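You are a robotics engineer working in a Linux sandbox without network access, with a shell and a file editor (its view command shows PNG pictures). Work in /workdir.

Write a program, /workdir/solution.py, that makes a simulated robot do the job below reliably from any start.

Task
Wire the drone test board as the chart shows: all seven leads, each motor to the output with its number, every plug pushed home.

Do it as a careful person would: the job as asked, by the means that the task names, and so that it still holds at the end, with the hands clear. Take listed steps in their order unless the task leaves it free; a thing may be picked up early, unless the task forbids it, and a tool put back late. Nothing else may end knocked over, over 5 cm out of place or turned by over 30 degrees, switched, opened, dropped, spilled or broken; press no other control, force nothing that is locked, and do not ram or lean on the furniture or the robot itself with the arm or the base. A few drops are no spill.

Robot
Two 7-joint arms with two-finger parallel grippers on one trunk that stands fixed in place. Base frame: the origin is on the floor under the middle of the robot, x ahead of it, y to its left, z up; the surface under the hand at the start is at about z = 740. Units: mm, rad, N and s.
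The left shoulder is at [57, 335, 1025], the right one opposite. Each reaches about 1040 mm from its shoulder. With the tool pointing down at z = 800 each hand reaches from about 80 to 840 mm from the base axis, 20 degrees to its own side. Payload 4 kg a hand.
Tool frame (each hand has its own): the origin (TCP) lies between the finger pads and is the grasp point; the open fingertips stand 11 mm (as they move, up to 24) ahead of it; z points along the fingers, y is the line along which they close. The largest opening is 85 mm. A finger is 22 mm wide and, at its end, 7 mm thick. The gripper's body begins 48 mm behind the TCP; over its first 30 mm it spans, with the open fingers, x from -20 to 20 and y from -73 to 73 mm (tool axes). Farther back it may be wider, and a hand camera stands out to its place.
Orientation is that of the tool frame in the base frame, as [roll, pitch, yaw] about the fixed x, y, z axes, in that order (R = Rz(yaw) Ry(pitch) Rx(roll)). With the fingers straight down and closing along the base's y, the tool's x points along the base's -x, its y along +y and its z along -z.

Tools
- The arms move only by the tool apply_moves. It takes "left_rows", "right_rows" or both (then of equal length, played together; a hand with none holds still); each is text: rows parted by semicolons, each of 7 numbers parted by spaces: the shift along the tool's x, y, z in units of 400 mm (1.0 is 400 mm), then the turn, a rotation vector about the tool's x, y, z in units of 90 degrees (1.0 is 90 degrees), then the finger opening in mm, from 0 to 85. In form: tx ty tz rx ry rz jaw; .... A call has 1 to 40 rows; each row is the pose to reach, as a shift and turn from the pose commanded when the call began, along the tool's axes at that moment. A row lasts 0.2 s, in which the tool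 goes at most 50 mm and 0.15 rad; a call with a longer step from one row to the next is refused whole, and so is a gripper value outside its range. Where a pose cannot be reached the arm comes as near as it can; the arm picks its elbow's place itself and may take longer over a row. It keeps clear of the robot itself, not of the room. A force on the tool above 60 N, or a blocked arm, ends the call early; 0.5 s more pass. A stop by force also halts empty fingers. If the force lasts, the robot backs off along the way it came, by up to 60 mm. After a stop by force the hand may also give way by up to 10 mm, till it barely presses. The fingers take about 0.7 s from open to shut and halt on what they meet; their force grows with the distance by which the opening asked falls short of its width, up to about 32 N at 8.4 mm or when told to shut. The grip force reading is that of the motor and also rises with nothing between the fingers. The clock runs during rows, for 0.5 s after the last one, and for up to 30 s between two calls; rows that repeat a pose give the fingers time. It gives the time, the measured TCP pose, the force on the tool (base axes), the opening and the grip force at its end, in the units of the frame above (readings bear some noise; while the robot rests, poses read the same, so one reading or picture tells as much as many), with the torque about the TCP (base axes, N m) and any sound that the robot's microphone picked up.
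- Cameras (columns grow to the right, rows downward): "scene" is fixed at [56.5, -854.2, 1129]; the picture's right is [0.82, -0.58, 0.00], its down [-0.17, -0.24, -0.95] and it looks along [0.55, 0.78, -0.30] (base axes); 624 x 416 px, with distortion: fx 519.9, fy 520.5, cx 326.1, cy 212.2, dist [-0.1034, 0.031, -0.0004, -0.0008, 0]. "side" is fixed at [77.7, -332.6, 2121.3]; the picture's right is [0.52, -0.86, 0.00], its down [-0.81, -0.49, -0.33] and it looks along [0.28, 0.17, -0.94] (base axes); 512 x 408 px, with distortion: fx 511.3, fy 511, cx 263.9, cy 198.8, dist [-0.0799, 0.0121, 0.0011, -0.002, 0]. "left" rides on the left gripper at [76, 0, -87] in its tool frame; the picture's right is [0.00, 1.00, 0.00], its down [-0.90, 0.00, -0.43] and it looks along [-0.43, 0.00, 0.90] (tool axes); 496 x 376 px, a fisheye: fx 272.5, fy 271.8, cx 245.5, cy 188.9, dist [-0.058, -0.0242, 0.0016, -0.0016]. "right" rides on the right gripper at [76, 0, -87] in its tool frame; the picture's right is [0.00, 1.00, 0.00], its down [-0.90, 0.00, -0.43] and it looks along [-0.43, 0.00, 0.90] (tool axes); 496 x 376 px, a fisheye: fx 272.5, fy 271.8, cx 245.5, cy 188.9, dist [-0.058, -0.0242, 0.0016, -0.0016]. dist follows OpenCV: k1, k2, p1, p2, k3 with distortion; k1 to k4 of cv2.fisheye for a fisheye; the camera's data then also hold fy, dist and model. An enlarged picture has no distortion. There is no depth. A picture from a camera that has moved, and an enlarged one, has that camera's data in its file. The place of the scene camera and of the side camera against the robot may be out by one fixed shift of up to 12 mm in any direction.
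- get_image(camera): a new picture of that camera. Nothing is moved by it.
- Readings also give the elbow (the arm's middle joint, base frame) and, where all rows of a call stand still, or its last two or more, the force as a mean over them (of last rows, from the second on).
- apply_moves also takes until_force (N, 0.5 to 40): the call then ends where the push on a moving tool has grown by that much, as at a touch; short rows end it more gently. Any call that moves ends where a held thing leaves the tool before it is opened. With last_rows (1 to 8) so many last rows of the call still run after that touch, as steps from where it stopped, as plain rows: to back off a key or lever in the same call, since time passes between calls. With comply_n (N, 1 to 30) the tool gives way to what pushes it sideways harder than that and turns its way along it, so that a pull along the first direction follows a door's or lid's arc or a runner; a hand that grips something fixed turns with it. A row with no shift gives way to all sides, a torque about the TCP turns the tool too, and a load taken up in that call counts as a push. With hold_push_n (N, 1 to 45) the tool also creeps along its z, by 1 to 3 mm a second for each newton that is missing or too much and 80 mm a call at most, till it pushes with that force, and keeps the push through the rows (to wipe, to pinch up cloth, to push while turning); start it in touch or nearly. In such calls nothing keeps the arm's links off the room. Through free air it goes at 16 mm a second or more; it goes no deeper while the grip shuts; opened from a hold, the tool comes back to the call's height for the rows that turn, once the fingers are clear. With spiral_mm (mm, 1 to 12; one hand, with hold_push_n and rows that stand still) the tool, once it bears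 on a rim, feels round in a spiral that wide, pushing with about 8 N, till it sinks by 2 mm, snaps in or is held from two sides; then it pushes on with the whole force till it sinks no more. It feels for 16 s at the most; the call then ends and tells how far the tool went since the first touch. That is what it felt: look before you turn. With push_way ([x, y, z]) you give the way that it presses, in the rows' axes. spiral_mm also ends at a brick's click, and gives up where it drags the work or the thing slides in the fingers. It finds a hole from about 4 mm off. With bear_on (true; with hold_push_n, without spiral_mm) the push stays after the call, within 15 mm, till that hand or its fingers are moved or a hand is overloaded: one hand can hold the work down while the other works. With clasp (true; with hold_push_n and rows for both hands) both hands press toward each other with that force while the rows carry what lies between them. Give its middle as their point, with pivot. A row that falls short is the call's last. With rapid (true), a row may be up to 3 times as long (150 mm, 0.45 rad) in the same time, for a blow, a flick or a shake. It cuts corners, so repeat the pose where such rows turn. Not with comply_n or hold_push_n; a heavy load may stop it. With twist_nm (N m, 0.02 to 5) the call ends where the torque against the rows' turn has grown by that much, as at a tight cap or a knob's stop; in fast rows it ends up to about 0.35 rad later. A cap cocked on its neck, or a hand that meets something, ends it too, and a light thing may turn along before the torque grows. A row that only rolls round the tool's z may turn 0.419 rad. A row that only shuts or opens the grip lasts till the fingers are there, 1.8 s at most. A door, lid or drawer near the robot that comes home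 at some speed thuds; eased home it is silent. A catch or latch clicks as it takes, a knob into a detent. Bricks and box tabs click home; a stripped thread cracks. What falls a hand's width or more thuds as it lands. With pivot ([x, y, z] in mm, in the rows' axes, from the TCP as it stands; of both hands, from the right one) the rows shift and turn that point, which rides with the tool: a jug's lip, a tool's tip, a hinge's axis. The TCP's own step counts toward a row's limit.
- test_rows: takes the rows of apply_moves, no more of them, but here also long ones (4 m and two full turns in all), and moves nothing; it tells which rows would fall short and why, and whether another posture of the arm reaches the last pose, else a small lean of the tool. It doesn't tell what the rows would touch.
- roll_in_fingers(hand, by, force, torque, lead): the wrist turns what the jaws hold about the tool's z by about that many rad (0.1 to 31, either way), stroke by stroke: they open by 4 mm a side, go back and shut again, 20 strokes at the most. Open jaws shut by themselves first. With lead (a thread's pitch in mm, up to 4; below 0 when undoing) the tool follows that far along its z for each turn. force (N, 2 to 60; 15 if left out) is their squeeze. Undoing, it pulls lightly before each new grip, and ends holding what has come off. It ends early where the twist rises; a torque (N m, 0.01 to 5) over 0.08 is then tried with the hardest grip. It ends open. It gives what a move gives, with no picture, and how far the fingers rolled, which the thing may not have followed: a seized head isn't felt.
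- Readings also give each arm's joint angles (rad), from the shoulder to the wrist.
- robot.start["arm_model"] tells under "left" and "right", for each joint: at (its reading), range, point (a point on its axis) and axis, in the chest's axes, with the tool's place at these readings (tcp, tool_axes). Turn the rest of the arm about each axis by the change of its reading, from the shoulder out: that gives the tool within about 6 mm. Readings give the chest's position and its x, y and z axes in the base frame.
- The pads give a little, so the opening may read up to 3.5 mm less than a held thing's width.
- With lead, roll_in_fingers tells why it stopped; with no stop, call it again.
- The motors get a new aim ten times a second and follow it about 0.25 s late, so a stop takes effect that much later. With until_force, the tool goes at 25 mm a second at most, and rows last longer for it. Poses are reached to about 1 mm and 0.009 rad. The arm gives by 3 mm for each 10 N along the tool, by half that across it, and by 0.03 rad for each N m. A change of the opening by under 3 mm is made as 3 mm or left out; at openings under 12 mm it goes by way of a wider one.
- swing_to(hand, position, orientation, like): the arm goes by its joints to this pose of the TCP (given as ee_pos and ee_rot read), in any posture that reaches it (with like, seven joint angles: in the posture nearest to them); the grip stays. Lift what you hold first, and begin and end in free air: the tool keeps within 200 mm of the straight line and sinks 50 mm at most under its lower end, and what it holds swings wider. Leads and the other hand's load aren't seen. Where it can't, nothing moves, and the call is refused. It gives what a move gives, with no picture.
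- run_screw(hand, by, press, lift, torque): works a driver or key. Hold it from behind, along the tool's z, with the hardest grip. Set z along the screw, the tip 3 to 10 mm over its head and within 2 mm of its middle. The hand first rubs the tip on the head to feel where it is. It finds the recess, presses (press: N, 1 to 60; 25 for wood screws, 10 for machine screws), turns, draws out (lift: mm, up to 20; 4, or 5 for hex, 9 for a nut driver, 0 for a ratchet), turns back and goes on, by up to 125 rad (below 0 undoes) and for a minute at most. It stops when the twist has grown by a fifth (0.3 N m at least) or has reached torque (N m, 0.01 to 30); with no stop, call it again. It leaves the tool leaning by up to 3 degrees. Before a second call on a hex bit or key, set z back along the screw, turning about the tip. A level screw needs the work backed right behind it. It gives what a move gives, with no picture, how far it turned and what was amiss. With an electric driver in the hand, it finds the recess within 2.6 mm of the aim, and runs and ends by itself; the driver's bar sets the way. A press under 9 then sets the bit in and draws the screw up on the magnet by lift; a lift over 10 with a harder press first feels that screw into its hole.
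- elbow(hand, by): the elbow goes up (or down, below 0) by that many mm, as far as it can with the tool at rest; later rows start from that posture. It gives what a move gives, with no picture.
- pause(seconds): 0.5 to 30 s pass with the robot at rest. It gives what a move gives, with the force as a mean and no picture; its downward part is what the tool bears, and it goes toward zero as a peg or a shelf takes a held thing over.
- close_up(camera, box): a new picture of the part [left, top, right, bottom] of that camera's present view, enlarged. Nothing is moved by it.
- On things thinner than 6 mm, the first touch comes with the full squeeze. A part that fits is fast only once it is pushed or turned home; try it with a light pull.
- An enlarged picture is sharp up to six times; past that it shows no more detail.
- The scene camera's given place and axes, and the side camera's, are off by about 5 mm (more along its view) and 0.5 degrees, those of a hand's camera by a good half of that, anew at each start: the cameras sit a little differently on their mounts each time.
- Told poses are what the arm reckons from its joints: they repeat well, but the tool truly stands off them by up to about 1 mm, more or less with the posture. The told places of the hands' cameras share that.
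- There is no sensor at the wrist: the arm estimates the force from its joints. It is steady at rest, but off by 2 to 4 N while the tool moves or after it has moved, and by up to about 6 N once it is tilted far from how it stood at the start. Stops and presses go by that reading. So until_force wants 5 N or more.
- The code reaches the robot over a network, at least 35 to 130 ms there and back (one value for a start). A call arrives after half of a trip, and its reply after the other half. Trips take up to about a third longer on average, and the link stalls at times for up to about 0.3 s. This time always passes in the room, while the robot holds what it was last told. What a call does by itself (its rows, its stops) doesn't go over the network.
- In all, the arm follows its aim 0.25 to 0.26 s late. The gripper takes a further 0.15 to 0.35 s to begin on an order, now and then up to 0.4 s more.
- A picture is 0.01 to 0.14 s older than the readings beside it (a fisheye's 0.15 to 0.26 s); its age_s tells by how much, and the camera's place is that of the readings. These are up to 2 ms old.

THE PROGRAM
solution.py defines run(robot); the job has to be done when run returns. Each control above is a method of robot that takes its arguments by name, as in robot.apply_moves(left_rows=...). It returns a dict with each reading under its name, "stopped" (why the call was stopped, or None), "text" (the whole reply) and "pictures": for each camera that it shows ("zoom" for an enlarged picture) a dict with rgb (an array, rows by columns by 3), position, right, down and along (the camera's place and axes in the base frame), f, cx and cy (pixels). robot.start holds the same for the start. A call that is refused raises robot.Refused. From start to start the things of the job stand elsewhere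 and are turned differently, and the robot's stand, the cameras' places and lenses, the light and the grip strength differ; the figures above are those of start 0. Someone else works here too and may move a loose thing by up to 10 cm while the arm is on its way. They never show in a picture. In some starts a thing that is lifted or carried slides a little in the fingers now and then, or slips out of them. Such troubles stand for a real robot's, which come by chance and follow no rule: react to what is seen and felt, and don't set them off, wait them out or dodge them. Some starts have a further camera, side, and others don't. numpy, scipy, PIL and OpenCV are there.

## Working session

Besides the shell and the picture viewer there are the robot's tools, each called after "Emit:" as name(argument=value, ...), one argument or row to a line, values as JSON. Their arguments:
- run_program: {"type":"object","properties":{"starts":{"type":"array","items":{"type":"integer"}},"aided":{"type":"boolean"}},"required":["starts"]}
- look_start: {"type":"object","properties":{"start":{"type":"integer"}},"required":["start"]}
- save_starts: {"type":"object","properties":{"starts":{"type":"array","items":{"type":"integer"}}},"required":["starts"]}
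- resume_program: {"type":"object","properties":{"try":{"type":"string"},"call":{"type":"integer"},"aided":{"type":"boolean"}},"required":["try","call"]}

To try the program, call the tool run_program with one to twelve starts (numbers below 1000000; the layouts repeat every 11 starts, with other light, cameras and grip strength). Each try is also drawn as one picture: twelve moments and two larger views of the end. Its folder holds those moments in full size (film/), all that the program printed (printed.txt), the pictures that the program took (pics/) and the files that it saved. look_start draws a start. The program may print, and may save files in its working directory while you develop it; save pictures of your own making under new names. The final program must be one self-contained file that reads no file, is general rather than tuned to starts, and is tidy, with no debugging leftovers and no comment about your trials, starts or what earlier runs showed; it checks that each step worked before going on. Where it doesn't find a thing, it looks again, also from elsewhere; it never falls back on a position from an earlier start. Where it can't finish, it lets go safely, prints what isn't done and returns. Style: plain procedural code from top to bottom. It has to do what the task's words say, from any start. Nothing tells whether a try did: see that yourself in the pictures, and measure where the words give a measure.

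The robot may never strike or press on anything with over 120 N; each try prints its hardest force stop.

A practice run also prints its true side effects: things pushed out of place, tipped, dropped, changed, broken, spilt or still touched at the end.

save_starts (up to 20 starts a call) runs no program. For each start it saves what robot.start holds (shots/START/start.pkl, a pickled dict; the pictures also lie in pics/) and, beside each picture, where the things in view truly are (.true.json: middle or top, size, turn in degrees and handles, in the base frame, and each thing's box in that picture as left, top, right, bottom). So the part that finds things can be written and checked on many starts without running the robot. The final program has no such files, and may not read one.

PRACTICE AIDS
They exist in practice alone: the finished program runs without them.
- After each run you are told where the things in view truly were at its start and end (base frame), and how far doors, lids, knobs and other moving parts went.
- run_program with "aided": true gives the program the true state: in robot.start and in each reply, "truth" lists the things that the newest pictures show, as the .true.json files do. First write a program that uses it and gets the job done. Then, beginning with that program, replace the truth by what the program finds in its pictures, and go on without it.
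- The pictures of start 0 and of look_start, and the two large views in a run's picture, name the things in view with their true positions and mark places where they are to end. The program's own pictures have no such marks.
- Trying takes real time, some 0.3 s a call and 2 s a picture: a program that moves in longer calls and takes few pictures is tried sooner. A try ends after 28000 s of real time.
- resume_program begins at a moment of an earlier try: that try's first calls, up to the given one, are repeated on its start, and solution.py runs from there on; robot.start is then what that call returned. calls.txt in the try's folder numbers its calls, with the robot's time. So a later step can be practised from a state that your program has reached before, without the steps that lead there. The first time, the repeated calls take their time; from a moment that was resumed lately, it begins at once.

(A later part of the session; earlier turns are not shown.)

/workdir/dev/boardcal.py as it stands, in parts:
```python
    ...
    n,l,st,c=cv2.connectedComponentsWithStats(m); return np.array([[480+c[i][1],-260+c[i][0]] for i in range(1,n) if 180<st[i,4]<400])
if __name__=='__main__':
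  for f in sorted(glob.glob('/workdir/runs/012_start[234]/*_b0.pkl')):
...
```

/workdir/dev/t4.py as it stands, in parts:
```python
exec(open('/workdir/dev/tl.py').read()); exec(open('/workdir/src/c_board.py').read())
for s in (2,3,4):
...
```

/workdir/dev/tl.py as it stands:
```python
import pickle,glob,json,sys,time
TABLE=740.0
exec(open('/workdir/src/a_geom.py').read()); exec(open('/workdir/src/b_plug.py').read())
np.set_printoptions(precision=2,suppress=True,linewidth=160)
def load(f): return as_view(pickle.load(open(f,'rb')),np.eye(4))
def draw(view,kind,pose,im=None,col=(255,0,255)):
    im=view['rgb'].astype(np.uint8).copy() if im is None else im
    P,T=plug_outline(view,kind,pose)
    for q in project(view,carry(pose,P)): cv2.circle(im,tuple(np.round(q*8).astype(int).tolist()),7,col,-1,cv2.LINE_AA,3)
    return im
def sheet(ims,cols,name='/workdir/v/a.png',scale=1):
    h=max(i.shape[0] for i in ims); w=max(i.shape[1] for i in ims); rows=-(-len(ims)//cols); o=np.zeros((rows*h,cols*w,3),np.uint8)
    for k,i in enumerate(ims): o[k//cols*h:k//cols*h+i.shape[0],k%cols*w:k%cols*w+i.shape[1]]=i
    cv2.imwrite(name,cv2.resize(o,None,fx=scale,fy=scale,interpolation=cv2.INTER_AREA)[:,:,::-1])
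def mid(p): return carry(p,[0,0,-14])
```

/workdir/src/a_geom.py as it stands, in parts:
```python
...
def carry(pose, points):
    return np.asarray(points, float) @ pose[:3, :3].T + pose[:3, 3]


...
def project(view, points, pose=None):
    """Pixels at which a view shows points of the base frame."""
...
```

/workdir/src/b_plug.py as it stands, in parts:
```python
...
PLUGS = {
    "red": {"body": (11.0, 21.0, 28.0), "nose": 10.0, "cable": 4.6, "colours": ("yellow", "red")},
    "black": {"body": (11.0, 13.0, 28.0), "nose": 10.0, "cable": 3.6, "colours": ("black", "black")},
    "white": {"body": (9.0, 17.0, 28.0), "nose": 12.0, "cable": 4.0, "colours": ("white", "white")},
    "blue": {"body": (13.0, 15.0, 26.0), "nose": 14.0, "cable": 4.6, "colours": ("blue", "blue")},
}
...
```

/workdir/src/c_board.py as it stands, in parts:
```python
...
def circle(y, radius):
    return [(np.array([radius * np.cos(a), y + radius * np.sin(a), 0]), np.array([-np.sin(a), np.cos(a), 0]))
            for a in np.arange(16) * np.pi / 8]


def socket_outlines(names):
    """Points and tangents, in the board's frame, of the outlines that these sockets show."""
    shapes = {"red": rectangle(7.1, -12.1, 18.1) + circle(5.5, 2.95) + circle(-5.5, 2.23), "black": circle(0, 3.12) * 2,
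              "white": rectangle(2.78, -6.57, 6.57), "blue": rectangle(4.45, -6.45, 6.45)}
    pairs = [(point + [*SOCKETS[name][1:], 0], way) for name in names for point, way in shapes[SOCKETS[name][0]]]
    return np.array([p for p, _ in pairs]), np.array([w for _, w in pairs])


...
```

```bash
cd /workdir; cat > dev/notes.py <<'EOF'
exec(open('/workdir/dev/tl.py').read()); exec(open('/workdir/src/c_board.py').read())
def loadn(f):
    d=pickle.load(open(f,'rb')); d['view']['rgb']=cv2.imdecode(d['view']['rgb'],1).astype(np.float32); return d
def picture(f):
    d=loadn(f); v=d['view']; im=v['rgb'].astype(np.uint8).copy()
    if d['pose'] is not None:
        if d['kind'] in PLUGS: draw(v,d['kind'],d['pose'],im)
        else:
            for q in project(v,carry(d['pose'],socket_outlines([d['kind']])[0])): cv2.circle(im,tuple(np.round(q*8).astype(int).tolist()),7,(0,255,255),-1,cv2.LINE_AA,3)
    cv2.putText(im,f.split('/')[-2][:3]+f.split('/')[-2][9:]+' '+f.split('/')[-1][:-4],(4,18),0,0.6,(255,0,0),2); return im
if __name__=='__main__':
    cols,scale=int(sys.argv[1]),float(sys.argv[2]); F=[]
    for a in sys.argv[3:]:
        run,ns=a.split(':'); run=run.replace('_','_start')
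        for n in ns.split(','): F+=glob.glob('/workdir/runs/%s/n%03d_*.pkl'%(run,int(n)))
    sheet([picture(f) for f in F],cols,scale=scale)
EOF
for s in 1 2 3; do echo == $s; grep -v "^  c\|^  File\|^    [a-z~^]" runs/013_start$s/log.txt | cut -c1-200; done
```

```text
== 1
  refused swing_to it found no way there; nothing moved
[604.6 -49.6 776.8   0.    0.   -0.1] ['[ 1.9  0.9  3.  -0.1 -0.1 -0.1]', '[-1.7  1.3  1.8  0.  -0.6  0. ]']
n001 t=66.1 c=27 lying black at [537.1 317.5 745. ] axis [-1.    0.07 -0.02] yaw -4 score=0.49 share=0.65 crowded=0.0 band=-0.0
n002 t=81.6 c=36 hanging black at [443.5  17.2 826.4] axis [ 0.    0.12 -0.99] yaw 8 score=0.44 share=0.59 band=-0.01
n003 t=81.6 c=36 hanging black at [443.1  13.5 827. ] axis [ 0.    0.11 -0.99] yaw 8 score=0.45 share=0.57 band=0.0
n004 t=81.6 c=36 hanging black at [443.   11.8 826.7] axis [ 0.   0.1 -1. ] yaw 8 score=0.44 share=0.6 band=-0.01
n005 t=85.2 c=40 hanging black at [442.3   5.4 825.1] axis [-0.    0.03 -1.  ] yaw 9 score=0.45 share=0.61 band=-0.0
n006 t=85.2 c=40 hanging black at [442.3   5.2 825.3] axis [-0.    0.04 -1.  ] yaw 9 score=0.45 share=0.62 band=-0.01
n007 t=85.2 c=40 hanging black at [442.2   5.  825.4] axis [-0.    0.04 -1.  ] yaw 9 score=0.45 share=0.62 band=-0.0
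n008 t=91.1 c=42 closer black at [442.9   5.5 826. ] axis [-0.01  0.07 -1.  ] yaw 6 share=0.16
n009 t=94.6 c=45 held black at [438.6   4.3 826.7] axis [ 0.07  0.05 -1.  ] yaw 9 share=0.19 grip=[ 2.5 -0.1 -1.  -0.2 -4.2 -0.2]
n010 t=106.3 c=53 hanging black at [464.   56.4 823.6] axis [-0.07  0.03 -1.  ] yaw -186 score=0.3 share=0.65 band=-0.01
n011 t=106.3 c=53 hanging black at [462.1  75.1 845.1] axis [-0.01 -0.22 -0.98] yaw -168 score=0.3 share=0.61 band=0.02
n012 t=106.3 c=53 hanging black at [462.6  73.7 845.2] axis [-0.01 -0.22 -0.98] yaw -168 score=0.3 share=0.6 band=0.01
n013 t=113.6 c=57 hanging black at [465.1  53.1 825.6] axis [-0.05 -0.06 -1.  ] yaw -184 score=0.3 share=0.57 band=-0.01
n014 t=113.6 c=57 hanging black at [465.4  50.7 823.6] axis [-0.06  0.   -1.  ] yaw -186 score=0.3 share=0.64 band=-0.0
n015 t=113.6 c=57 hanging black at [465.3  52.3 825.7] axis [-0.05 -0.05 -1.  ] yaw -185 score=0.3 share=0.56 band=-0.02
n016 t=119.3 c=59 closer black at [463.3  53.4 825.6] axis [-0.04  0.02 -1.  ] yaw -186 share=0.51
n017 t=122.8 c=62 held black at [470.3  52.6 827.9] axis [-0.06  0.03 -1.  ] yaw -186 share=0.43 grip=[ 6.9  0.2 -3.2 -0.  -0.7 -0.4]
n018 t=139.5 c=67 held black at [635.9 -51.  812.2] axis [-0.    0.03 -1.  ] yaw -0 share=0.34 grip=[ 2.7  0.1 -1.  -1.7 -4.2 -0.3]
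n019 t=139.5 c=67 socket hub 12 V share=0.88 off=[-0.48  0.25  0.32]
Traceback (most recent call last):
<run_path>.Trouble: the right hand ended 8 mm and 0 degrees short of its goal

== 2
[604.4 -50.1 776.5   0.    0.    0. ] ['[-0.2  0.1 -2.9  0.3 -0.1 -0.3]', '[-0.7  3.4  0.1  0.1 -0.1  0.4]']
n001 t=59.5 c=25 lying white at [440.5 334.9 745.4] axis [-1.    0.02  0.05] yaw -1 score=0.84 share=0.74 crowded=0.0 band=-0.0
n002 t=74.7 c=34 hanging white at [441.1  27.6 817.4] axis [-0.   -0.27 -0.96] yaw 50 score=0.65 share=0.51 band=0.0
n003 t=74.7 c=34 hanging white at [441.8  16.1 823.2] axis [-0.   -0.09 -1.  ] yaw -221 score=0.64 share=0.47 band=-0.0
n004 t=74.7 c=34 hanging white at [442.   20.5 818.7] axis [-0.   -0.1  -0.99] yaw -228 score=0.64 share=0.5 band=-0.01
n005 t=80.5 c=38 hanging white at [443.6  -5.6 827.1] axis [ 0.   -0.11 -0.99] yaw -219 score=0.62 share=0.5 band=-0.01
n006 t=80.5 c=38 hanging white at [443.6  -5.4 826.9] axis [ 0.   -0.12 -0.99] yaw -219 score=0.62 share=0.5 band=-0.01
n007 t=80.5 c=38 hanging white at [443.6  -4.8 826.7] axis [ 0.   -0.13 -0.99] yaw -220 score=0.62 share=0.49 band=-0.0
n008 t=85.0 c=40 closer white at [443.4  -5.3 826.7] axis [ 0.01 -0.09 -1.  ] yaw -219 share=0.05
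Traceback (most recent call last):
<run_path>.Trouble: the fingers missed the hanging plug

== 3
[605.7 -50.1 776.    0.    0.   -0.1] ['[-0.6 -1.4 -1.4 -0.2  0.3  0.3]', '[ 1.5 -1.2 -0.5 -0.  -0.3 -0.1]']
n001 t=59.9 c=25 lying blue at [ 541.  -416.6  743.4] axis [-0.99 -0.14 -0.01] yaw 8 score=0.69 share=0.91 crowded=0.0 band=0.01
n002 t=75.1 c=34 hanging blue at [459.3 -29.4 823.4] axis [ 0.07  0.47 -0.88] yaw -163 score=0.74 share=0.51 band=-0.0
n003 t=75.1 c=34 hanging blue at [456.8 -20.4 824.6] axis [ 0.06  0.48 -0.88] yaw -163 score=0.76 share=0.49 band=-0.0
n004 t=75.1 c=34 hanging blue at [455.   -2.8 832.3] axis [ 0.07 -0.29 -0.95] yaw -171 score=0.77 share=0.46 band=0.02
n005 t=82.2 c=38 hanging blue at [446.4  26.8 837.6] axis [ 0.04 -0.21 -0.98] yaw -175 score=0.78 share=0.49 band=0.02
n006 t=82.2 c=38 hanging blue at [446.4  26.6 837.4] axis [ 0.04 -0.21 -0.98] yaw -175 score=0.77 share=0.49 band=0.02
n007 t=82.2 c=38 hanging blue at [446.4  26.7 837.5] axis [ 0.04 -0.21 -0.98] yaw -175 score=0.78 share=0.48 band=0.02
n008 t=87.5 c=40 closer blue at [445.5  26.5 837.1] axis [ 0.02 -0.21 -0.98] yaw -172 share=0.13
Traceback (most recent call last):
<run_path>.Trouble: the fingers missed the hanging plug
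```

```bash
cd /workdir; python3 dev/notes.py 5 0.62 013_0:12,27,22 013_1:7,8,9,15,18 013_2:1,7,8 013_3:1,7,8
```

```text
(no output)
```

View /workdir/v/a.png

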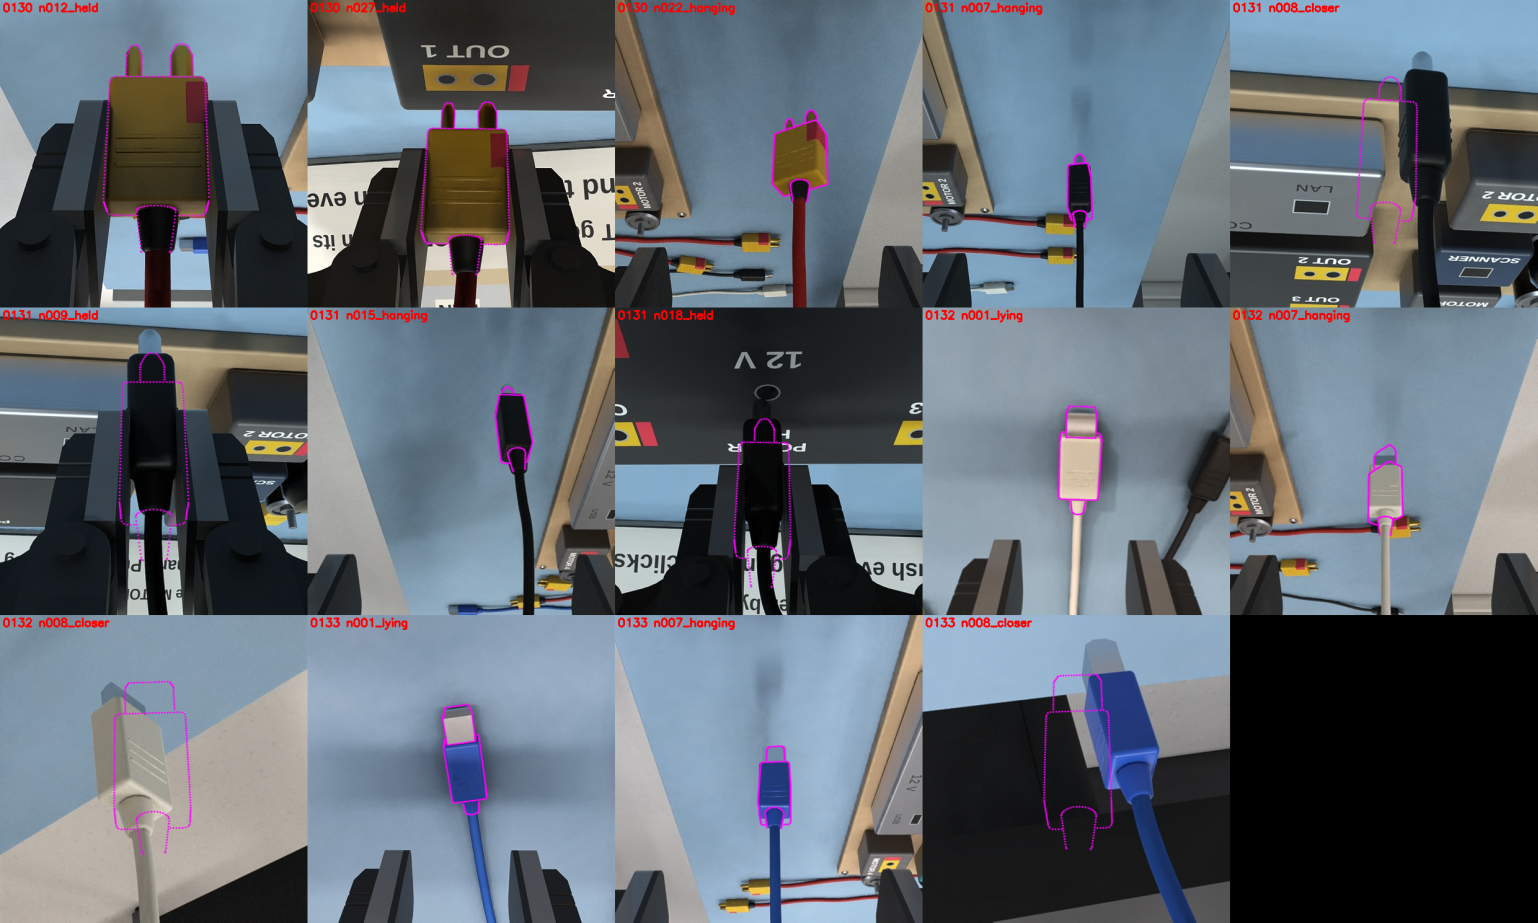

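```bash
cd /workdir && ls && cat build.sh && wc -l src/* dev/* && cat src/a_geom.py src/b_plug.py
```

```text
build.sh
dev
pics
runs
shots
solution.py
src
start0
v
#!/bin/sh
cd /workdir; cat src/[a-e]_*.py "$@" src/z_debug.py > solution.py; python3 -c "import ast;ast.parse(open('/workdir/solution.py').read())"
  123 src/a_geom.py
  202 src/b_plug.py
   99 src/c_board.py
  137 src/d_robot.py
  247 src/e_task.py
   39 src/z_debug.py
   45 dev/base.py
   28 dev/base2.py
   28 dev/boardcal.py
    7 dev/bundle.pkl
   51 dev/bundle.py
    9 dev/bundle2.py
   20 dev/col.py
   20 dev/dims.py
  120 dev/exp7.py
   51 dev/kin.py
    6 dev/like.py
   14 dev/mont.py
   16 dev/notes.py
   22 dev/survey.py
    7 dev/t1.py
    7 dev/t2.py
   10 dev/t3.py
   14 dev/t4.py
   15 dev/tl.py
   27 dev/tri.py
   10 dev/x1.py
 1374 total
"""Wires the drone test board: seven leads, each taken up with two hands and pushed home."""
import time
from types import SimpleNamespace

import cv2
import numpy as np
from scipy.ndimage import gaussian_filter1d, maximum_filter
from scipy.optimize import least_squares
from scipy.spatial.transform import Rotation

# ---------------------------------------------------------------- geometry

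X, Y, Z = np.eye(3)
DOWN = np.diag([-1.0, 1.0, -1.0])


def unit(v):
    return v / np.maximum(np.linalg.norm(v, axis=-1, keepdims=True), 1e-9)


def turn(axis, degrees):
    return Rotation.from_rotvec(unit(np.asarray(axis, float)) * np.radians(degrees)).as_matrix()


def rotvec(matrix):
    return Rotation.from_matrix(matrix).as_rotvec()


def frame(place, axes=np.eye(3)):
    pose = np.eye(4)
    pose[:3, :3], pose[:3, 3] = axes, place
    return pose


def inverse(pose):
    return frame(-pose[:3, :3].T @ pose[:3, 3], pose[:3, :3].T)


def carry(pose, points):
    return np.asarray(points, float) @ pose[:3, :3].T + pose[:3, 3]


def nudge(six):
    """The small pose given by a shift in mm and a rotation vector in degrees."""
    return frame(six[:3], Rotation.from_rotvec(np.radians(six[3:6])).as_matrix())


def shifted(pose, shift):
    return frame(pose[:3, 3] + shift, pose[:3, :3])


def apart(a, b):
    """Distance in mm and angle in degrees between two poses."""
    return (np.linalg.norm(a[:3, 3] - b[:3, 3]),
            np.degrees(np.linalg.norm(rotvec(a[:3, :3].T @ b[:3, :3]))))


def heading(v):
    return np.degrees(np.arctan2(v[1], v[0]))


def wrap(degrees):
    return (degrees + 180) % 360 - 180


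# ---------------------------------------------------------------- pictures

def project(view, points, pose=None):
    """Pixels at which a view shows points of the base frame."""
    v = carry(inverse(view["pose"] if pose is None else pose), points)
    if view["dist"] is None:
        flat = v[..., :2] / np.maximum(v[..., 2:], 1.0)
    else:
        r = np.maximum(np.linalg.norm(v[..., :2], axis=-1, keepdims=True), 1e-9)
        angle = np.minimum(np.arctan2(r, v[..., 2:]), 1.5)
        bent = angle * (1 + sum(k * angle ** (2 * i + 2) for i, k in enumerate(view["dist"])))
        flat = v[..., :2] / r * bent
    return flat * view["focal"] + view["middle"]


def as_view(picture, mount):
    told = frame(picture["position"], np.c_[picture["right"], picture["down"], picture["along"]])
    told[:3, :3] = Rotation.from_matrix(told[:3, :3]).as_matrix()
    return {"rgb": picture["rgb"].astype(np.float32), "told": told, "pose": told @ mount,
            "focal": np.array([picture["f"], picture.get("fy", picture["f"])]),
            "middle": np.array([picture["cx"], picture["cy"]]) - 0.5,
            "dist": picture["dist"] if picture.get("model") == "fisheye" else None}


def sample(image, pixels):
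    pixels = pixels.astype(np.float32)
    return cv2.remap(image, pixels[..., 0], pixels[..., 1], cv2.INTER_LINEAR, borderMode=cv2.BORDER_REPLICATE)


def in_picture(view, pixels, margin=0):
    size = np.array(view["rgb"].shape[1::-1])
    return np.all((pixels >= margin) & (pixels <= size - 1 - margin), axis=-1)


def find_edges(view, pixels, normals, reach):
    """The strongest colour step near each pixel along its normal: its place and its strength."""
    step = max(0.5, reach / 16)
    along = np.arange(-reach - 3 * step, reach + 3.1 * step, step)
    lines = pixels[:, None] + along[:, None] * normals[:, None]
    aside = (normals[:, ::-1] * [1, -1])[:, None] * max(1.0, step)
    profile = sum(sample(view["rgb"], lines + k * aside) for k in (-1, 0, 1)) / 3
    slope = np.linalg.norm(gaussian_filter1d(profile, 1.5, axis=1, order=1), axis=2)
    peaks = (slope[:, 1:-1] >= slope[:, :-2]) & (slope[:, 1:-1] > slope[:, 2:]) & (abs(along[1:-1]) <= reach)
    merit = peaks * np.sqrt(slope[:, 1:-1]) * np.exp(-0.8 * (along[1:-1] / reach) ** 2)
    best, rows = merit.argmax(axis=1) + 1, np.arange(len(pixels))
    before, top, after = (slope[rows, best + k] for k in (-1, 0, 1))
    offset = along[best] + step * 0.5 * (before - after) / np.minimum(before - 2 * top + after, -1e-6)
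    strength = top * 4 * peaks[rows, best - 1] * in_picture(view, pixels, reach + 2)
    return pixels + np.clip(offset, -reach, reach)[:, None] * normals, strength


def edge_marks(view, points, tangents, reach):
    """For points on an outline: the edges found in the picture, their normals and weights."""
    pixels = project(view, points)
    way = unit(project(view, points + 0.2 * tangents) - pixels)
    normals = way[:, ::-1] * [1, -1]
    found, strength = find_edges(view, pixels, normals, reach)
    return found, normals, np.clip((strength - 6) / 20, 0, 1)

# ---------------------------------------------------------------- plugs
# A plug's frame lies in the middle of its body's front face: z along the pins, y along its width
# (toward the red band), x through its thickness. A seated plug has the axes DOWN.

PLUGS = {
    "red": {"body": (11.0, 21.0, 28.0), "nose": 10.0, "cable": 4.6, "colours": ("yellow", "red")},
    "black": {"body": (11.0, 13.0, 28.0), "nose": 10.0, "cable": 3.6, "colours": ("black", "black")},
    "white": {"body": (9.0, 17.0, 28.0), "nose": 12.0, "cable": 4.0, "colours": ("white", "white")},
    "blue": {"body": (13.0, 15.0, 26.0), "nose": 14.0, "cable": 4.6, "colours": ("blue", "blue")},
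}


def rod(y, *rings):
    """Corner points of a round part, from (z, radius) pairs."""
    a = np.arange(20) * np.pi / 10
    return np.vstack([np.c_[r * np.cos(a), y + r * np.sin(a), z + 0 * a] for z, r in rings])


def block(*rings):
    """Corner points of an angular part, from (z, thickness, width) triples."""
    return np.array([(i * t / 2, j * w / 2, z) for z, t, w in rings for i in (-1, 1) for j in (-1, 1)])


def rounded(thick, wide, long, radius=1.2):
    corners = block((-radius, thick - 2 * radius, wide - 2 * radius),
                    (radius - long, thick - 2 * radius, wide - 2 * radius))
    ways = unit(np.array([(i, j, k) for i in range(3) for j in range(3) for k in range(3)][1:], float))
    return np.vstack([c + radius * ways * np.sign(c + [0, 0, long / 2]) for c in corners])


def plug_parts(kind, cable=8.0):
    """The convex parts of a plug with a piece of its cable, as (name, corner points)."""
    plug = PLUGS[kind]
    long, nose, r = plug["body"][2], plug["nose"], plug["cable"] / 2
    noses = {
        "red": [rod(5.5, (0, 2.6), (nose - 2.5, 2.6), (nose, 1.6)), rod(-5.5, (0, 1.8), (nose - 2.5, 1.8), (nose, 1.0))],
        "black": [rod(0, (0, 2.75), (nose - 2.5, 2.75), (nose, 1.6))],
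        "white": [block((0, 4.5, 12), (nose - 2.5, 4.5, 12), (nose, 2.7, 10.2))],
        "blue": [block((0, 8, 11.8), (nose - 3, 8, 11.8), (nose, 5.8, 9.6))],
    }[kind]
    return [("body", rounded(*plug["body"])), *(("nose", n) for n in noses),
            ("sleeve", rod(0, (-long, r + 1.7), (-long - 8, r + 0.6))),
            ("cable", rod(0, (-long - 8, r), (-long - 8 - cable, r)))]


def silhouettes(view, parts, pose):
    """The parts as a view shows them, the farthest first: name, outline in the plug and in pixels."""
    eye = carry(inverse(pose), view["pose"][:3, 3])
    shown = []
    for name, corners in sorted(parts, key=lambda part: tuple(
            -abs(eye[i] - np.clip(eye[i], part[1][:, i].min(), part[1][:, i].max())) for i in (2, 1))):
        pixels = project(view, carry(pose, corners)).astype(np.float32)
        hull = cv2.convexHull(pixels, returnPoints=False)[:, 0]
        shown.append((name, corners[hull], pixels[hull]))
    return shown


def plug_outline(view, kind, pose):
    """Points, in the plug's frame, along the plug's visible outlines, and their tangents."""
    shown = silhouettes(view, plug_parts(kind), pose)
    points, tangents = [], []
    for i, (name, corners, _) in enumerate(shown):
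        if name == "cable":
            continue
        sides = np.roll(corners, -1, axis=0) - corners
        ends = np.r_[0, np.cumsum(np.linalg.norm(sides, axis=1))]
        places = np.arange(0.35, ends[-1], 0.7)
        side = np.searchsorted(ends, places) - 1
        ways = unit(sides[side])
        along = corners[side] + ways * (places - ends[side])[:, None]
        for point, way, pixel in zip(along, ways, project(view, carry(pose, along))):
            if all(cv2.pointPolygonTest(cover, tuple(pixel), True) < -2 for _, _, cover in shown[i + 1:]):
                points.append(point)
                tangents.append(way)
    return np.array(points), np.array(tangents)


def ramp(values, low, high):
    return np.clip((values - low) / (high - low), 0, 1)


def tints(rgb):
    """Red against blue, green against both, and brightness, all as logarithms."""
    red, green, blue = np.moveaxis(np.log(rgb + 12), -1, 0)
    return np.stack([red - blue, green - (red + blue) / 2, (red + green + blue) / 3], axis=-1)


def table_tints(rgb):
    """The tints of the light blue table top in a picture, or None if it hardly shows."""
    t = tints(rgb[::3, ::3]).reshape(-1, 3)
    t = t[(t[:, 0] < -0.09) & (t[:, 0] > -0.8) & (abs(t[:, 1]) < 0.13) & (t[:, 2] > 4.3)]
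    if len(t) < 0.04 * rgb[::3, ::3, 0].size:
        return None
    return np.median(t[t[:, 2] >= np.percentile(t[:, 2], 40)], axis=0)


def colour_maps(rgb, table):
    """How much each pixel looks like each colour, from 0 to 1."""
    table = np.array([-0.3, 0.03, 5.2]) if table is None else table
    warm, green, bright = np.moveaxis(tints(rgb) - table, -1, 0)
    grey = max(-table[0], 0.16)
    neutral = ramp(warm / grey, 0.3, 0.7) * ramp(warm - grey, 0.45, 0.3)
    return {
        "yellow": ramp(warm - grey, 0.25, 0.55) * ramp(green, 0.02, 0.1),
        "red": ramp(warm - grey, 0.2, 0.5) * ramp(green, -0.05, -0.15),
        "blue": ramp(warm, -0.2, -0.45) * ramp(green, 0.12, 0.04),
        "black": np.maximum(ramp(bright, -0.7, -1.0) * ramp(abs(warm - 0.8 * grey), 0.5, 0.3),
                            ramp(bright, -0.25, -0.5) * neutral),
        "white": ramp(bright, -0.9, -0.6) * neutral,
        "table": ramp(warm / grey, 0.7, 0.3) * ramp(warm, -0.45, -0.25) * ramp(bright, -1.0, -0.7),
    }


def search_plug(view, kind, poses, normal, radius, scale, cable=12.0, count=1):
    """Slides a plug, in each of some poses, over the plane through them: the best (score, pose) pairs."""
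    eye, centre = view["pose"][:3, 3], middle(poses[0])
    normal = unit(normal) * np.sign(normal @ (centre - eye))
    first = unit(np.cross(normal, Y if abs(normal[1]) < 0.7 else X))
    axes = np.c_[first, np.cross(normal, first), normal]
    local = axes.T @ (centre - eye)
    flat = {"pose": frame(eye, axes), "focal": scale * local[2], "middle": -scale * local[:2], "dist": None}
    parts = plug_parts(kind, cable)
    shapes = [silhouettes(flat, parts, pose) for pose in poses]
    half = int(max(abs(pixels).max() for shape in shapes for _, _, pixels in shape) + 5 * scale)
    span = half + int(radius * scale)
    steps = np.arange(-span, span + 1) / scale
    pixels = project(view, centre + steps[None, :, None] * axes[:, 0] + steps[:, None, None] * axes[:, 1])
    maps = colour_maps(sample(view["rgb"], pixels), table_tints(view["rgb"]))
    body_map, cable_map = ((maps[c] * in_picture(view, pixels)).astype(np.float32) for c in PLUGS[kind]["colours"])
    if kind == "red":
        body_map = np.maximum(body_map, 0.5 * cable_map)
    rim_map = np.float32(np.maximum(body_map, 0.5 * (1 - maps["table"])))
    scores = []
    for shape in shapes:
        label = np.zeros((2 * half + 1, 2 * half + 1), np.uint8)
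        for name, _, outline in shape:
            cv2.fillConvexPoly(label, np.round((outline + half) * 16).astype(np.int32),
                               {"body": 1, "cable": 2}.get(name, 3), shift=4)
        gap = cv2.distanceTransform((label == 0).astype(np.uint8), cv2.DIST_L2, 3) / scale
        around = (gap > 1.5 / scale) & (gap < 5)
        by_cord = cv2.dilate((label == 2).astype(np.uint8), np.ones((int(9 * scale),) * 2)) > 0
        body, rim, cord, cord_rim = (
            cv2.matchTemplate(colour, np.float32(mask / max(mask.sum(), 1)), cv2.TM_CCORR) for colour, mask in
            ((body_map, label == 1), (rim_map, around), (cable_map, label == 2), (cable_map, around & by_cord)))
        scores.append(body ** 2 * (1 - rim) ** 2 * (0.55 + 0.45 * (cord - cord_rim)))
    best, which = np.max(scores, axis=0), np.argmax(scores, axis=0)
    rows, columns = np.nonzero(best == maximum_filter(best, int(15 * scale)))
    found = []
    for i in np.argsort(-best[rows, columns])[:count]:
        shift = axes[:, :2] @ (np.array([columns[i], rows[i]]) - (span - half)) / scale
        found.append((float(best[rows[i], columns[i]]), shifted(poses[which[rows[i], columns[i]]], shift)))
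    return found


def fit_plug(view, kind, start, expected, spread, reaches=(2.0, 1.5, 1.0, 0.6, 0.4)):
    """Lays a plug's outline onto the edges in a view. `spread` tells how far, along and about its own
    axes, it may be from `expected`. Gives the pose and the share of the outline that met an edge."""
    centre = frame([0, 0, -14])
    scale = view["focal"][0] / np.linalg.norm(start[:3, 3] - view["pose"][:3, 3])
    offset = inverse(expected @ centre) @ start @ centre
    six = np.r_[offset[:3, 3], np.degrees(rotvec(offset[:3, :3]))]

    def pose_of(six):
        return expected @ centre @ nudge(six) @ inverse(centre)

    def gaps(six):
        return np.sum((project(view, carry(pose_of(six), points)) - found) * normals, axis=1) / scale

    def misfit(six):
        g, soft = gaps(six), reach / 4
        return np.r_[np.sign(g) * soft * np.sqrt(weights * np.log1p((g / soft) ** 2)) / 0.25, six / spread]

    for reach in reaches:
        pose = pose_of(six)
        points, tangents = plug_outline(view, kind, pose)
        found, normals, weights = edge_marks(view, carry(pose, points), tangents @ pose[:3, :3].T, max(2.0, reach * scale))
        six = least_squares(misfit, six, method="lm", max_nfev=60).x
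    return pose_of(six), float(np.mean((abs(gaps(six)) < 0.22) * np.minimum(2 * weights, 1)))


def middle(plug):
    return carry(plug, [0, 0, -14])


def plug_at(place, axes):
    """The pose of a plug with these axes and the middle of its body at this place."""
    return frame(place, axes) @ frame([0, 0, 14])


def lying(kind, place, level, degrees):
    """A plug that lies flat on a level with its pins toward a heading."""
    return plug_at([place[0], place[1], level + PLUGS[kind]["body"][0] / 2], turn(Z, degrees) @ np.c_[Z, -Y, X])


def band_side(view, plug):
    """Above 0 where a red lead's plug shows its band on the plug's +y side, below 0 on the other."""
    face = 5.5 * np.sign(carry(inverse(plug), view["pose"][:3, 3])[0])
    along, across = np.meshgrid(np.linspace(-10, -3.5, 6), np.linspace(7, 9.5, 4))
    green = [np.median(tints(sample(view["rgb"], project(view, carry(
        plug, np.dstack([0 * along + face, side * across, along])))))[..., 1]) for side in (1, -1)]
    return green[1] - green[0]
```

```bash
cd /workdir && cat src/c_board.py src/d_robot.py
```

```text
# ---------------------------------------------------------------- the board
# The board's frame lies in the middle of the plane of its sockets, x away from the robot.

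SOCKETS = {
    "MOTOR 1": ("red", 54, -128), "OUT 1": ("red", 54, -56), "OUT 3": ("red", 54, 56), "MOTOR 3": ("red", 54, 128),
    "OUT 4": ("red", 10, -56), "OUT 2": ("red", 10, 56), "MOTOR 4": ("red", -54, -128), "MOTOR 2": ("red", -54, 128),
    "hub 12 V": ("black", 32, 0), "computer 12 V": ("black", -52, 0),
    "CAMERA": ("white", 2, -128), "USB": ("white", -52, -46),
    "SCANNER": ("blue", 2, 128), "LAN": ("blue", -52, 46),
}
# The chart's connections, those far from the robot first so that no plug stands in a later one's way.
CHART = [("OUT 1", "MOTOR 1"), ("OUT 3", "MOTOR 3"), ("hub 12 V", "computer 12 V"),
         ("OUT 4", "MOTOR 4"), ("OUT 2", "MOTOR 2"), ("CAMERA", "USB"), ("SCANNER", "LAN")]
SOCKET_HEIGHT = 36.0
BOARD_HALF = np.array([82.0, 192.0])


def socket_pose(board, name):
    """The pose of a plug that is home in this socket."""
    return board @ frame([*SOCKETS[name][1:], 0], DOWN)


def rectangle(half_x, low_y, high_y):
    corners = np.array([(-half_x, low_y, 0), (half_x, low_y, 0), (half_x, high_y, 0), (-half_x, high_y, 0)])
    sides = np.roll(corners, -1, axis=0) - corners
    return [(c + share * s, unit(s)) for c, s in zip(corners, sides) for share in np.linspace(0.15, 0.85, 7)]


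def circle(y, radius):
    return [(np.array([radius * np.cos(a), y + radius * np.sin(a), 0]), np.array([-np.sin(a), np.cos(a), 0]))
            for a in np.arange(16) * np.pi / 8]


def socket_outlines(names):
    """Points and tangents, in the board's frame, of the outlines that these sockets show."""
    shapes = {"red": rectangle(7.1, -12.1, 18.1) + circle(5.5, 2.95) + circle(-5.5, 2.23), "black": circle(0, 3.12) * 2,
              "white": rectangle(2.78, -6.57, 6.57), "blue": rectangle(4.45, -6.45, 6.45)}
    pairs = [(point + [*SOCKETS[name][1:], 0], way) for name in names for point, way in shapes[SOCKETS[name][0]]]
    return np.array([p for p, _ in pairs]), np.array([w for _, w in pairs])


def search_board(view, level):
    """The board's rough pose, from the pattern of its eight yellow and red sockets, or None."""
    xs, ys = np.arange(330, 900, 1.0), np.arange(-450, 450, 1.0)
    pixels = project(view, np.dstack([*np.meshgrid(xs, ys, indexing="ij"), np.full((len(xs), len(ys)), level)]))
    maps = colour_maps(sample(view["rgb"], pixels), table_tints(view["rgb"]))
    marks = np.float32(np.maximum(maps["yellow"], maps["red"]) * in_picture(view, pixels))
    marks = cv2.morphologyEx(marks, cv2.MORPH_CLOSE, np.ones((8, 8)))
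    blobs = np.clip(cv2.blur(marks, (31, 15)) - cv2.blur(marks, (45, 29)), 0, 1)
    pattern = np.array([(x, y + 3, 0) for kind, x, y in SOCKETS.values() if kind == "red"], float)
    best = (0.25, None)
    for degrees in np.arange(-25, 25.1, 1):
        cells = np.round(pattern @ turn(Z, degrees).T).astype(int)
        votes = np.mean([np.roll(blobs, -cell[:2], axis=(0, 1)) for cell in cells], axis=0)
        i, j = np.unravel_index(votes.argmax(), votes.shape)
        if votes[i, j] > best[0]:
            best = (votes[i, j], frame([xs[i], ys[j], level], turn(Z, degrees)))
    return best[1]


def board_in_view(view, board, names, spread, reaches):
    """Lays socket outlines onto a view's edges: the board's pose as that view tells it, and the share that fits."""
    points, tangents = socket_outlines(names)
    centre = frame(points.mean(axis=0))
    scale = view["focal"][0] / np.linalg.norm(carry(board, points[0]) - view["pose"][:3, 3])

    def pose_of(six):
        return board @ centre @ nudge(six) @ inverse(centre)

    def gaps(six):
        return np.sum((project(view, carry(pose_of(six), points)) - found) * normals, axis=1) / scale

    def misfit(six):
        g, soft = gaps(six), reach / 3
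        return np.r_[np.sign(g) * soft * np.sqrt(weights * np.log1p((g / soft) ** 2)) / 0.2, six / spread]

    six, warm = np.zeros(6), dict(view, rgb=np.repeat(view["rgb"][..., :1] - view["rgb"][..., 2:], 3, axis=2))
    for reach in reaches:
        pose = pose_of(six)
        found, normals, weights = edge_marks(view if reach < 2 else warm, carry(pose, points),
                                             tangents @ pose[:3, :3].T, max(1.5, reach * scale))
        six = least_squares(misfit, six, method="lm", max_nfev=60).x
    return pose_of(six), float(np.mean((abs(gaps(six)) < max(0.25, 0.7 / scale)) * np.minimum(2 * weights, 1)))


def solve_mounts(sights, board):
    """The board's pose and each hand camera's true seat, from (hand, told camera pose, board as seen) triples."""
    def misfit(values):
        guess = board @ nudge(np.r_[values[:3], 0, 0, values[3]])
        gaps = [values[4:] / np.tile([2.5] * 3 + [0.3] * 3, 2)]
        for hand, told, seen in sights:
            seat = nudge(values[4:10] if hand == "left" else values[10:])
            gap = inverse(guess) @ told @ seat @ inverse(told) @ seen
            gaps.append(np.r_[gap[:3, 3] / 0.5, np.degrees(rotvec(gap[:3, :3])) / 0.15])
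        return np.concatenate(gaps)

    values = least_squares(misfit, np.zeros(16), loss="soft_l1", f_scale=2).x
    return board @ nudge(np.r_[values[:3], 0, 0, values[3]]), {"left": nudge(values[4:10]), "right": nudge(values[10:])}

# ---------------------------------------------------------------- the robot

HANDS = ("left", "right")
SIDE = {"left": 1, "right": -1}
OTHER = {"left": "right", "right": "left"}
ELBOW_OUT = [-0.72, 0.86, -1.55, 1.8, -2.27, -1.41, -1.01]


class Trouble(Exception):
    """A step did not work out."""


def tool(rig, hand):
    return frame(rig.reading[hand + "_ee_pos"], Rotation.from_euler("xyz", rig.reading[hand + "_ee_rot"]).as_matrix())


def rest_pose(hand):
    return frame([505, SIDE[hand] * 310, 965], DOWN)


def between(a, b, share):
    spin = Rotation.from_rotvec(share * rotvec(a[:3, :3].T @ b[:3, :3])).as_matrix()
    return frame(a[:3, 3] + share * (b[:3, 3] - a[:3, 3]), a[:3, :3] @ spin)


def play(rig, starts, paths, **options):
    """One call that takes each hand through its poses, counted from its pose in `starts`."""
    rows = {}
    for hand, poses in paths.items():
        steps = [inverse(starts[hand]) @ pose for pose in poses]
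        rows[hand + "_rows"] = "; ".join(" ".join(
            f"{v:.6f}" for v in (*step[:3, 3] / 400, *rotvec(step[:3, :3]) / (np.pi / 2), rig.jaw[hand])) for step in steps)
    rig.reading = rig.robot.apply_moves(**rows, **options)


def move(rig, goals, step=45.0, settle=1, **options):
    """Takes hands together, gently starting and stopping, through their lists of poses."""
    ways = {hand: [tool(rig, hand), *poses] for hand, poses in goals.items()}
    legs = np.max([[max(mm / step, degrees / 8, 1e-3) for mm, degrees in map(apart, way, way[1:])]
                   for way in ways.values()], axis=0)
    marks = np.r_[0, np.cumsum(legs)]
    count = int(np.ceil(marks[-1] + min(marks[-1] / 2, 3)))
    speeds = np.minimum(np.minimum(np.arange(count) + 1, count - np.arange(count)), 4.0)
    places = np.interp(np.cumsum(speeds) / speeds.sum() * marks[-1], marks, np.arange(len(marks)))
    if np.max(speeds) / speeds.sum() * marks[-1] > 1.06:
        places = np.interp(np.arange(1, count + 1) / count * marks[-1], marks, np.arange(len(marks)))
    places = np.r_[places, [len(legs)] * settle]
    poses = {hand: [way[0]] + [between(way[min(int(p), len(legs) - 1)], way[min(int(p), len(legs) - 1) + 1],
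                                       p - min(int(p), len(legs) - 1)) for p in places] for hand, way in ways.items()}
    first = 0
    while first < len(places):
        last = first + 1
        while last < min(len(places), first + 40) and all(apart(p[first], p[last + 1])[1] < 165 for p in poses.values()):
            last += 1
        play(rig, {hand: p[first] for hand, p in poses.items()},
             {hand: p[first + 1:last + 1] for hand, p in poses.items()}, **options)
        first = last
        if rig.reading["stopped"]:
            if options:
                return
            raise Trouble("a move was stopped: " + rig.reading["stopped"])
    for hand, way in ways.items():
        mm, degrees = apart(tool(rig, hand), way[-1])
        if not options and (mm > 8 or degrees > 5):
            raise Trouble(f"the {hand} hand ended {mm:.0f} mm and {degrees:.0f} degrees short of its goal")


def set_jaw(rig, hand, opening):
    rig.jaw[hand] = opening
    play(rig, {hand: np.eye(4)}, {hand: [np.eye(4)]})
    return rig.reading[hand + "_gripper_width"]


def wait(rig, seconds):
    rig.reading = rig.robot.pause(seconds=seconds)


def look(rig, hand, around=None, size=0.0):
    """A view from a hand's camera: the whole picture, or enlarged `size` mm to all sides of a point."""
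    if around is None:
        return as_view(rig.robot.get_image(camera=hand)["pictures"][hand], rig.mount[hand])
    lens = rig.lens[hand]
    camera = tool(rig, hand) @ rig.seat[hand] @ rig.mount[hand]
    half = np.clip(size * lens["focal"][0] / np.linalg.norm(around - camera[:3, 3]), 42, 150)
    centre = np.clip(project(lens, around, camera), half, np.array(lens["rgb"].shape[1::-1]) - 1 - half)
    box = [int(v) for v in (*(centre - half), *(centre + half))]
    return as_view(rig.robot.close_up(camera=hand, box=box)["pictures"]["zoom"], rig.mount[hand])


def aimed_at(rig, hand, point, axes, distance):
    """The tool pose with these axes whose camera has a point a little above the middle of its picture."""
    seat = rig.seat[hand]
    return frame(point - axes @ carry(seat, distance * unit(np.array([0, -0.15, 1]))), axes)


def turn_wrists_over(rig):
    """Brings both arms to the posture, elbow out and wrist turned over, that reaches all poses of the job."""
    for hand in HANDS:
        for place in ([450, 280, 950], [500, 330, 1000], [430, 350, 1040], [540, 300, 960], [470, 400, 980]):
            place = [place[0], SIDE[hand] * place[1], place[2]]
            try:
                rig.reading = rig.robot.swing_to(hand=hand, position=place, orientation=[np.pi, 0, np.pi], like=ELBOW_OUT)
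            except rig.robot.Refused:
                move(rig, {hand: [frame(place, DOWN)]})
            if rig.reading[hand + "_joint angles"][5] < 0:
                break
        else:
            raise Trouble(f"the {hand} arm found no way to its working posture")


def measure_board(rig):
    """Finds the board, and from three views of it with each hand how the hands' cameras truly sit."""
    rig.board = None
    for hand, x, y in (("right", 520, -120), ("left", 520, 100), ("right", 600, -250), ("left", 600, 250)):
        move(rig, {hand: [frame([x, y, 1010], DOWN)]})
        rig.board = search_board(look(rig, hand), 740 + SOCKET_HEIGHT)
        if rig.board is not None:
            break
        move(rig, {hand: [rest_pose(hand)]})
    else:
        raise Trouble("the board is not to be seen")
    sights = []
    for hand in (hand, OTHER[hand]):
        for axes in (turn(Z, -SIDE[hand] * 70) @ DOWN, turn(Z, SIDE[hand] * 25) @ DOWN, DOWN @ turn(Y, -LEAN)):
            move(rig, {hand: [aimed_at(rig, hand, rig.board[:3, 3], axes, 230)]}, settle=3)
            view = look(rig, hand)
            rough = search_board(view, rig.board[2, 3])
            if rough is not None:
                seen, share = board_in_view(view, rough, SOCKETS, np.array([8, 8, 8, 1, 1, 3]), (4, 3, 2, 1.2, 1))
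                if share > 0.55:
                    sights.append((hand, view["told"], seen))
        move(rig, {hand: [rest_pose(hand)]})
    if len(sights) < 3:
        raise Trouble("the board's sockets are not to be made out")
    rig.board, rig.mount = solve_mounts(sights, rig.board)
    rig.table = rig.board[2, 3] - SOCKET_HEIGHT
```

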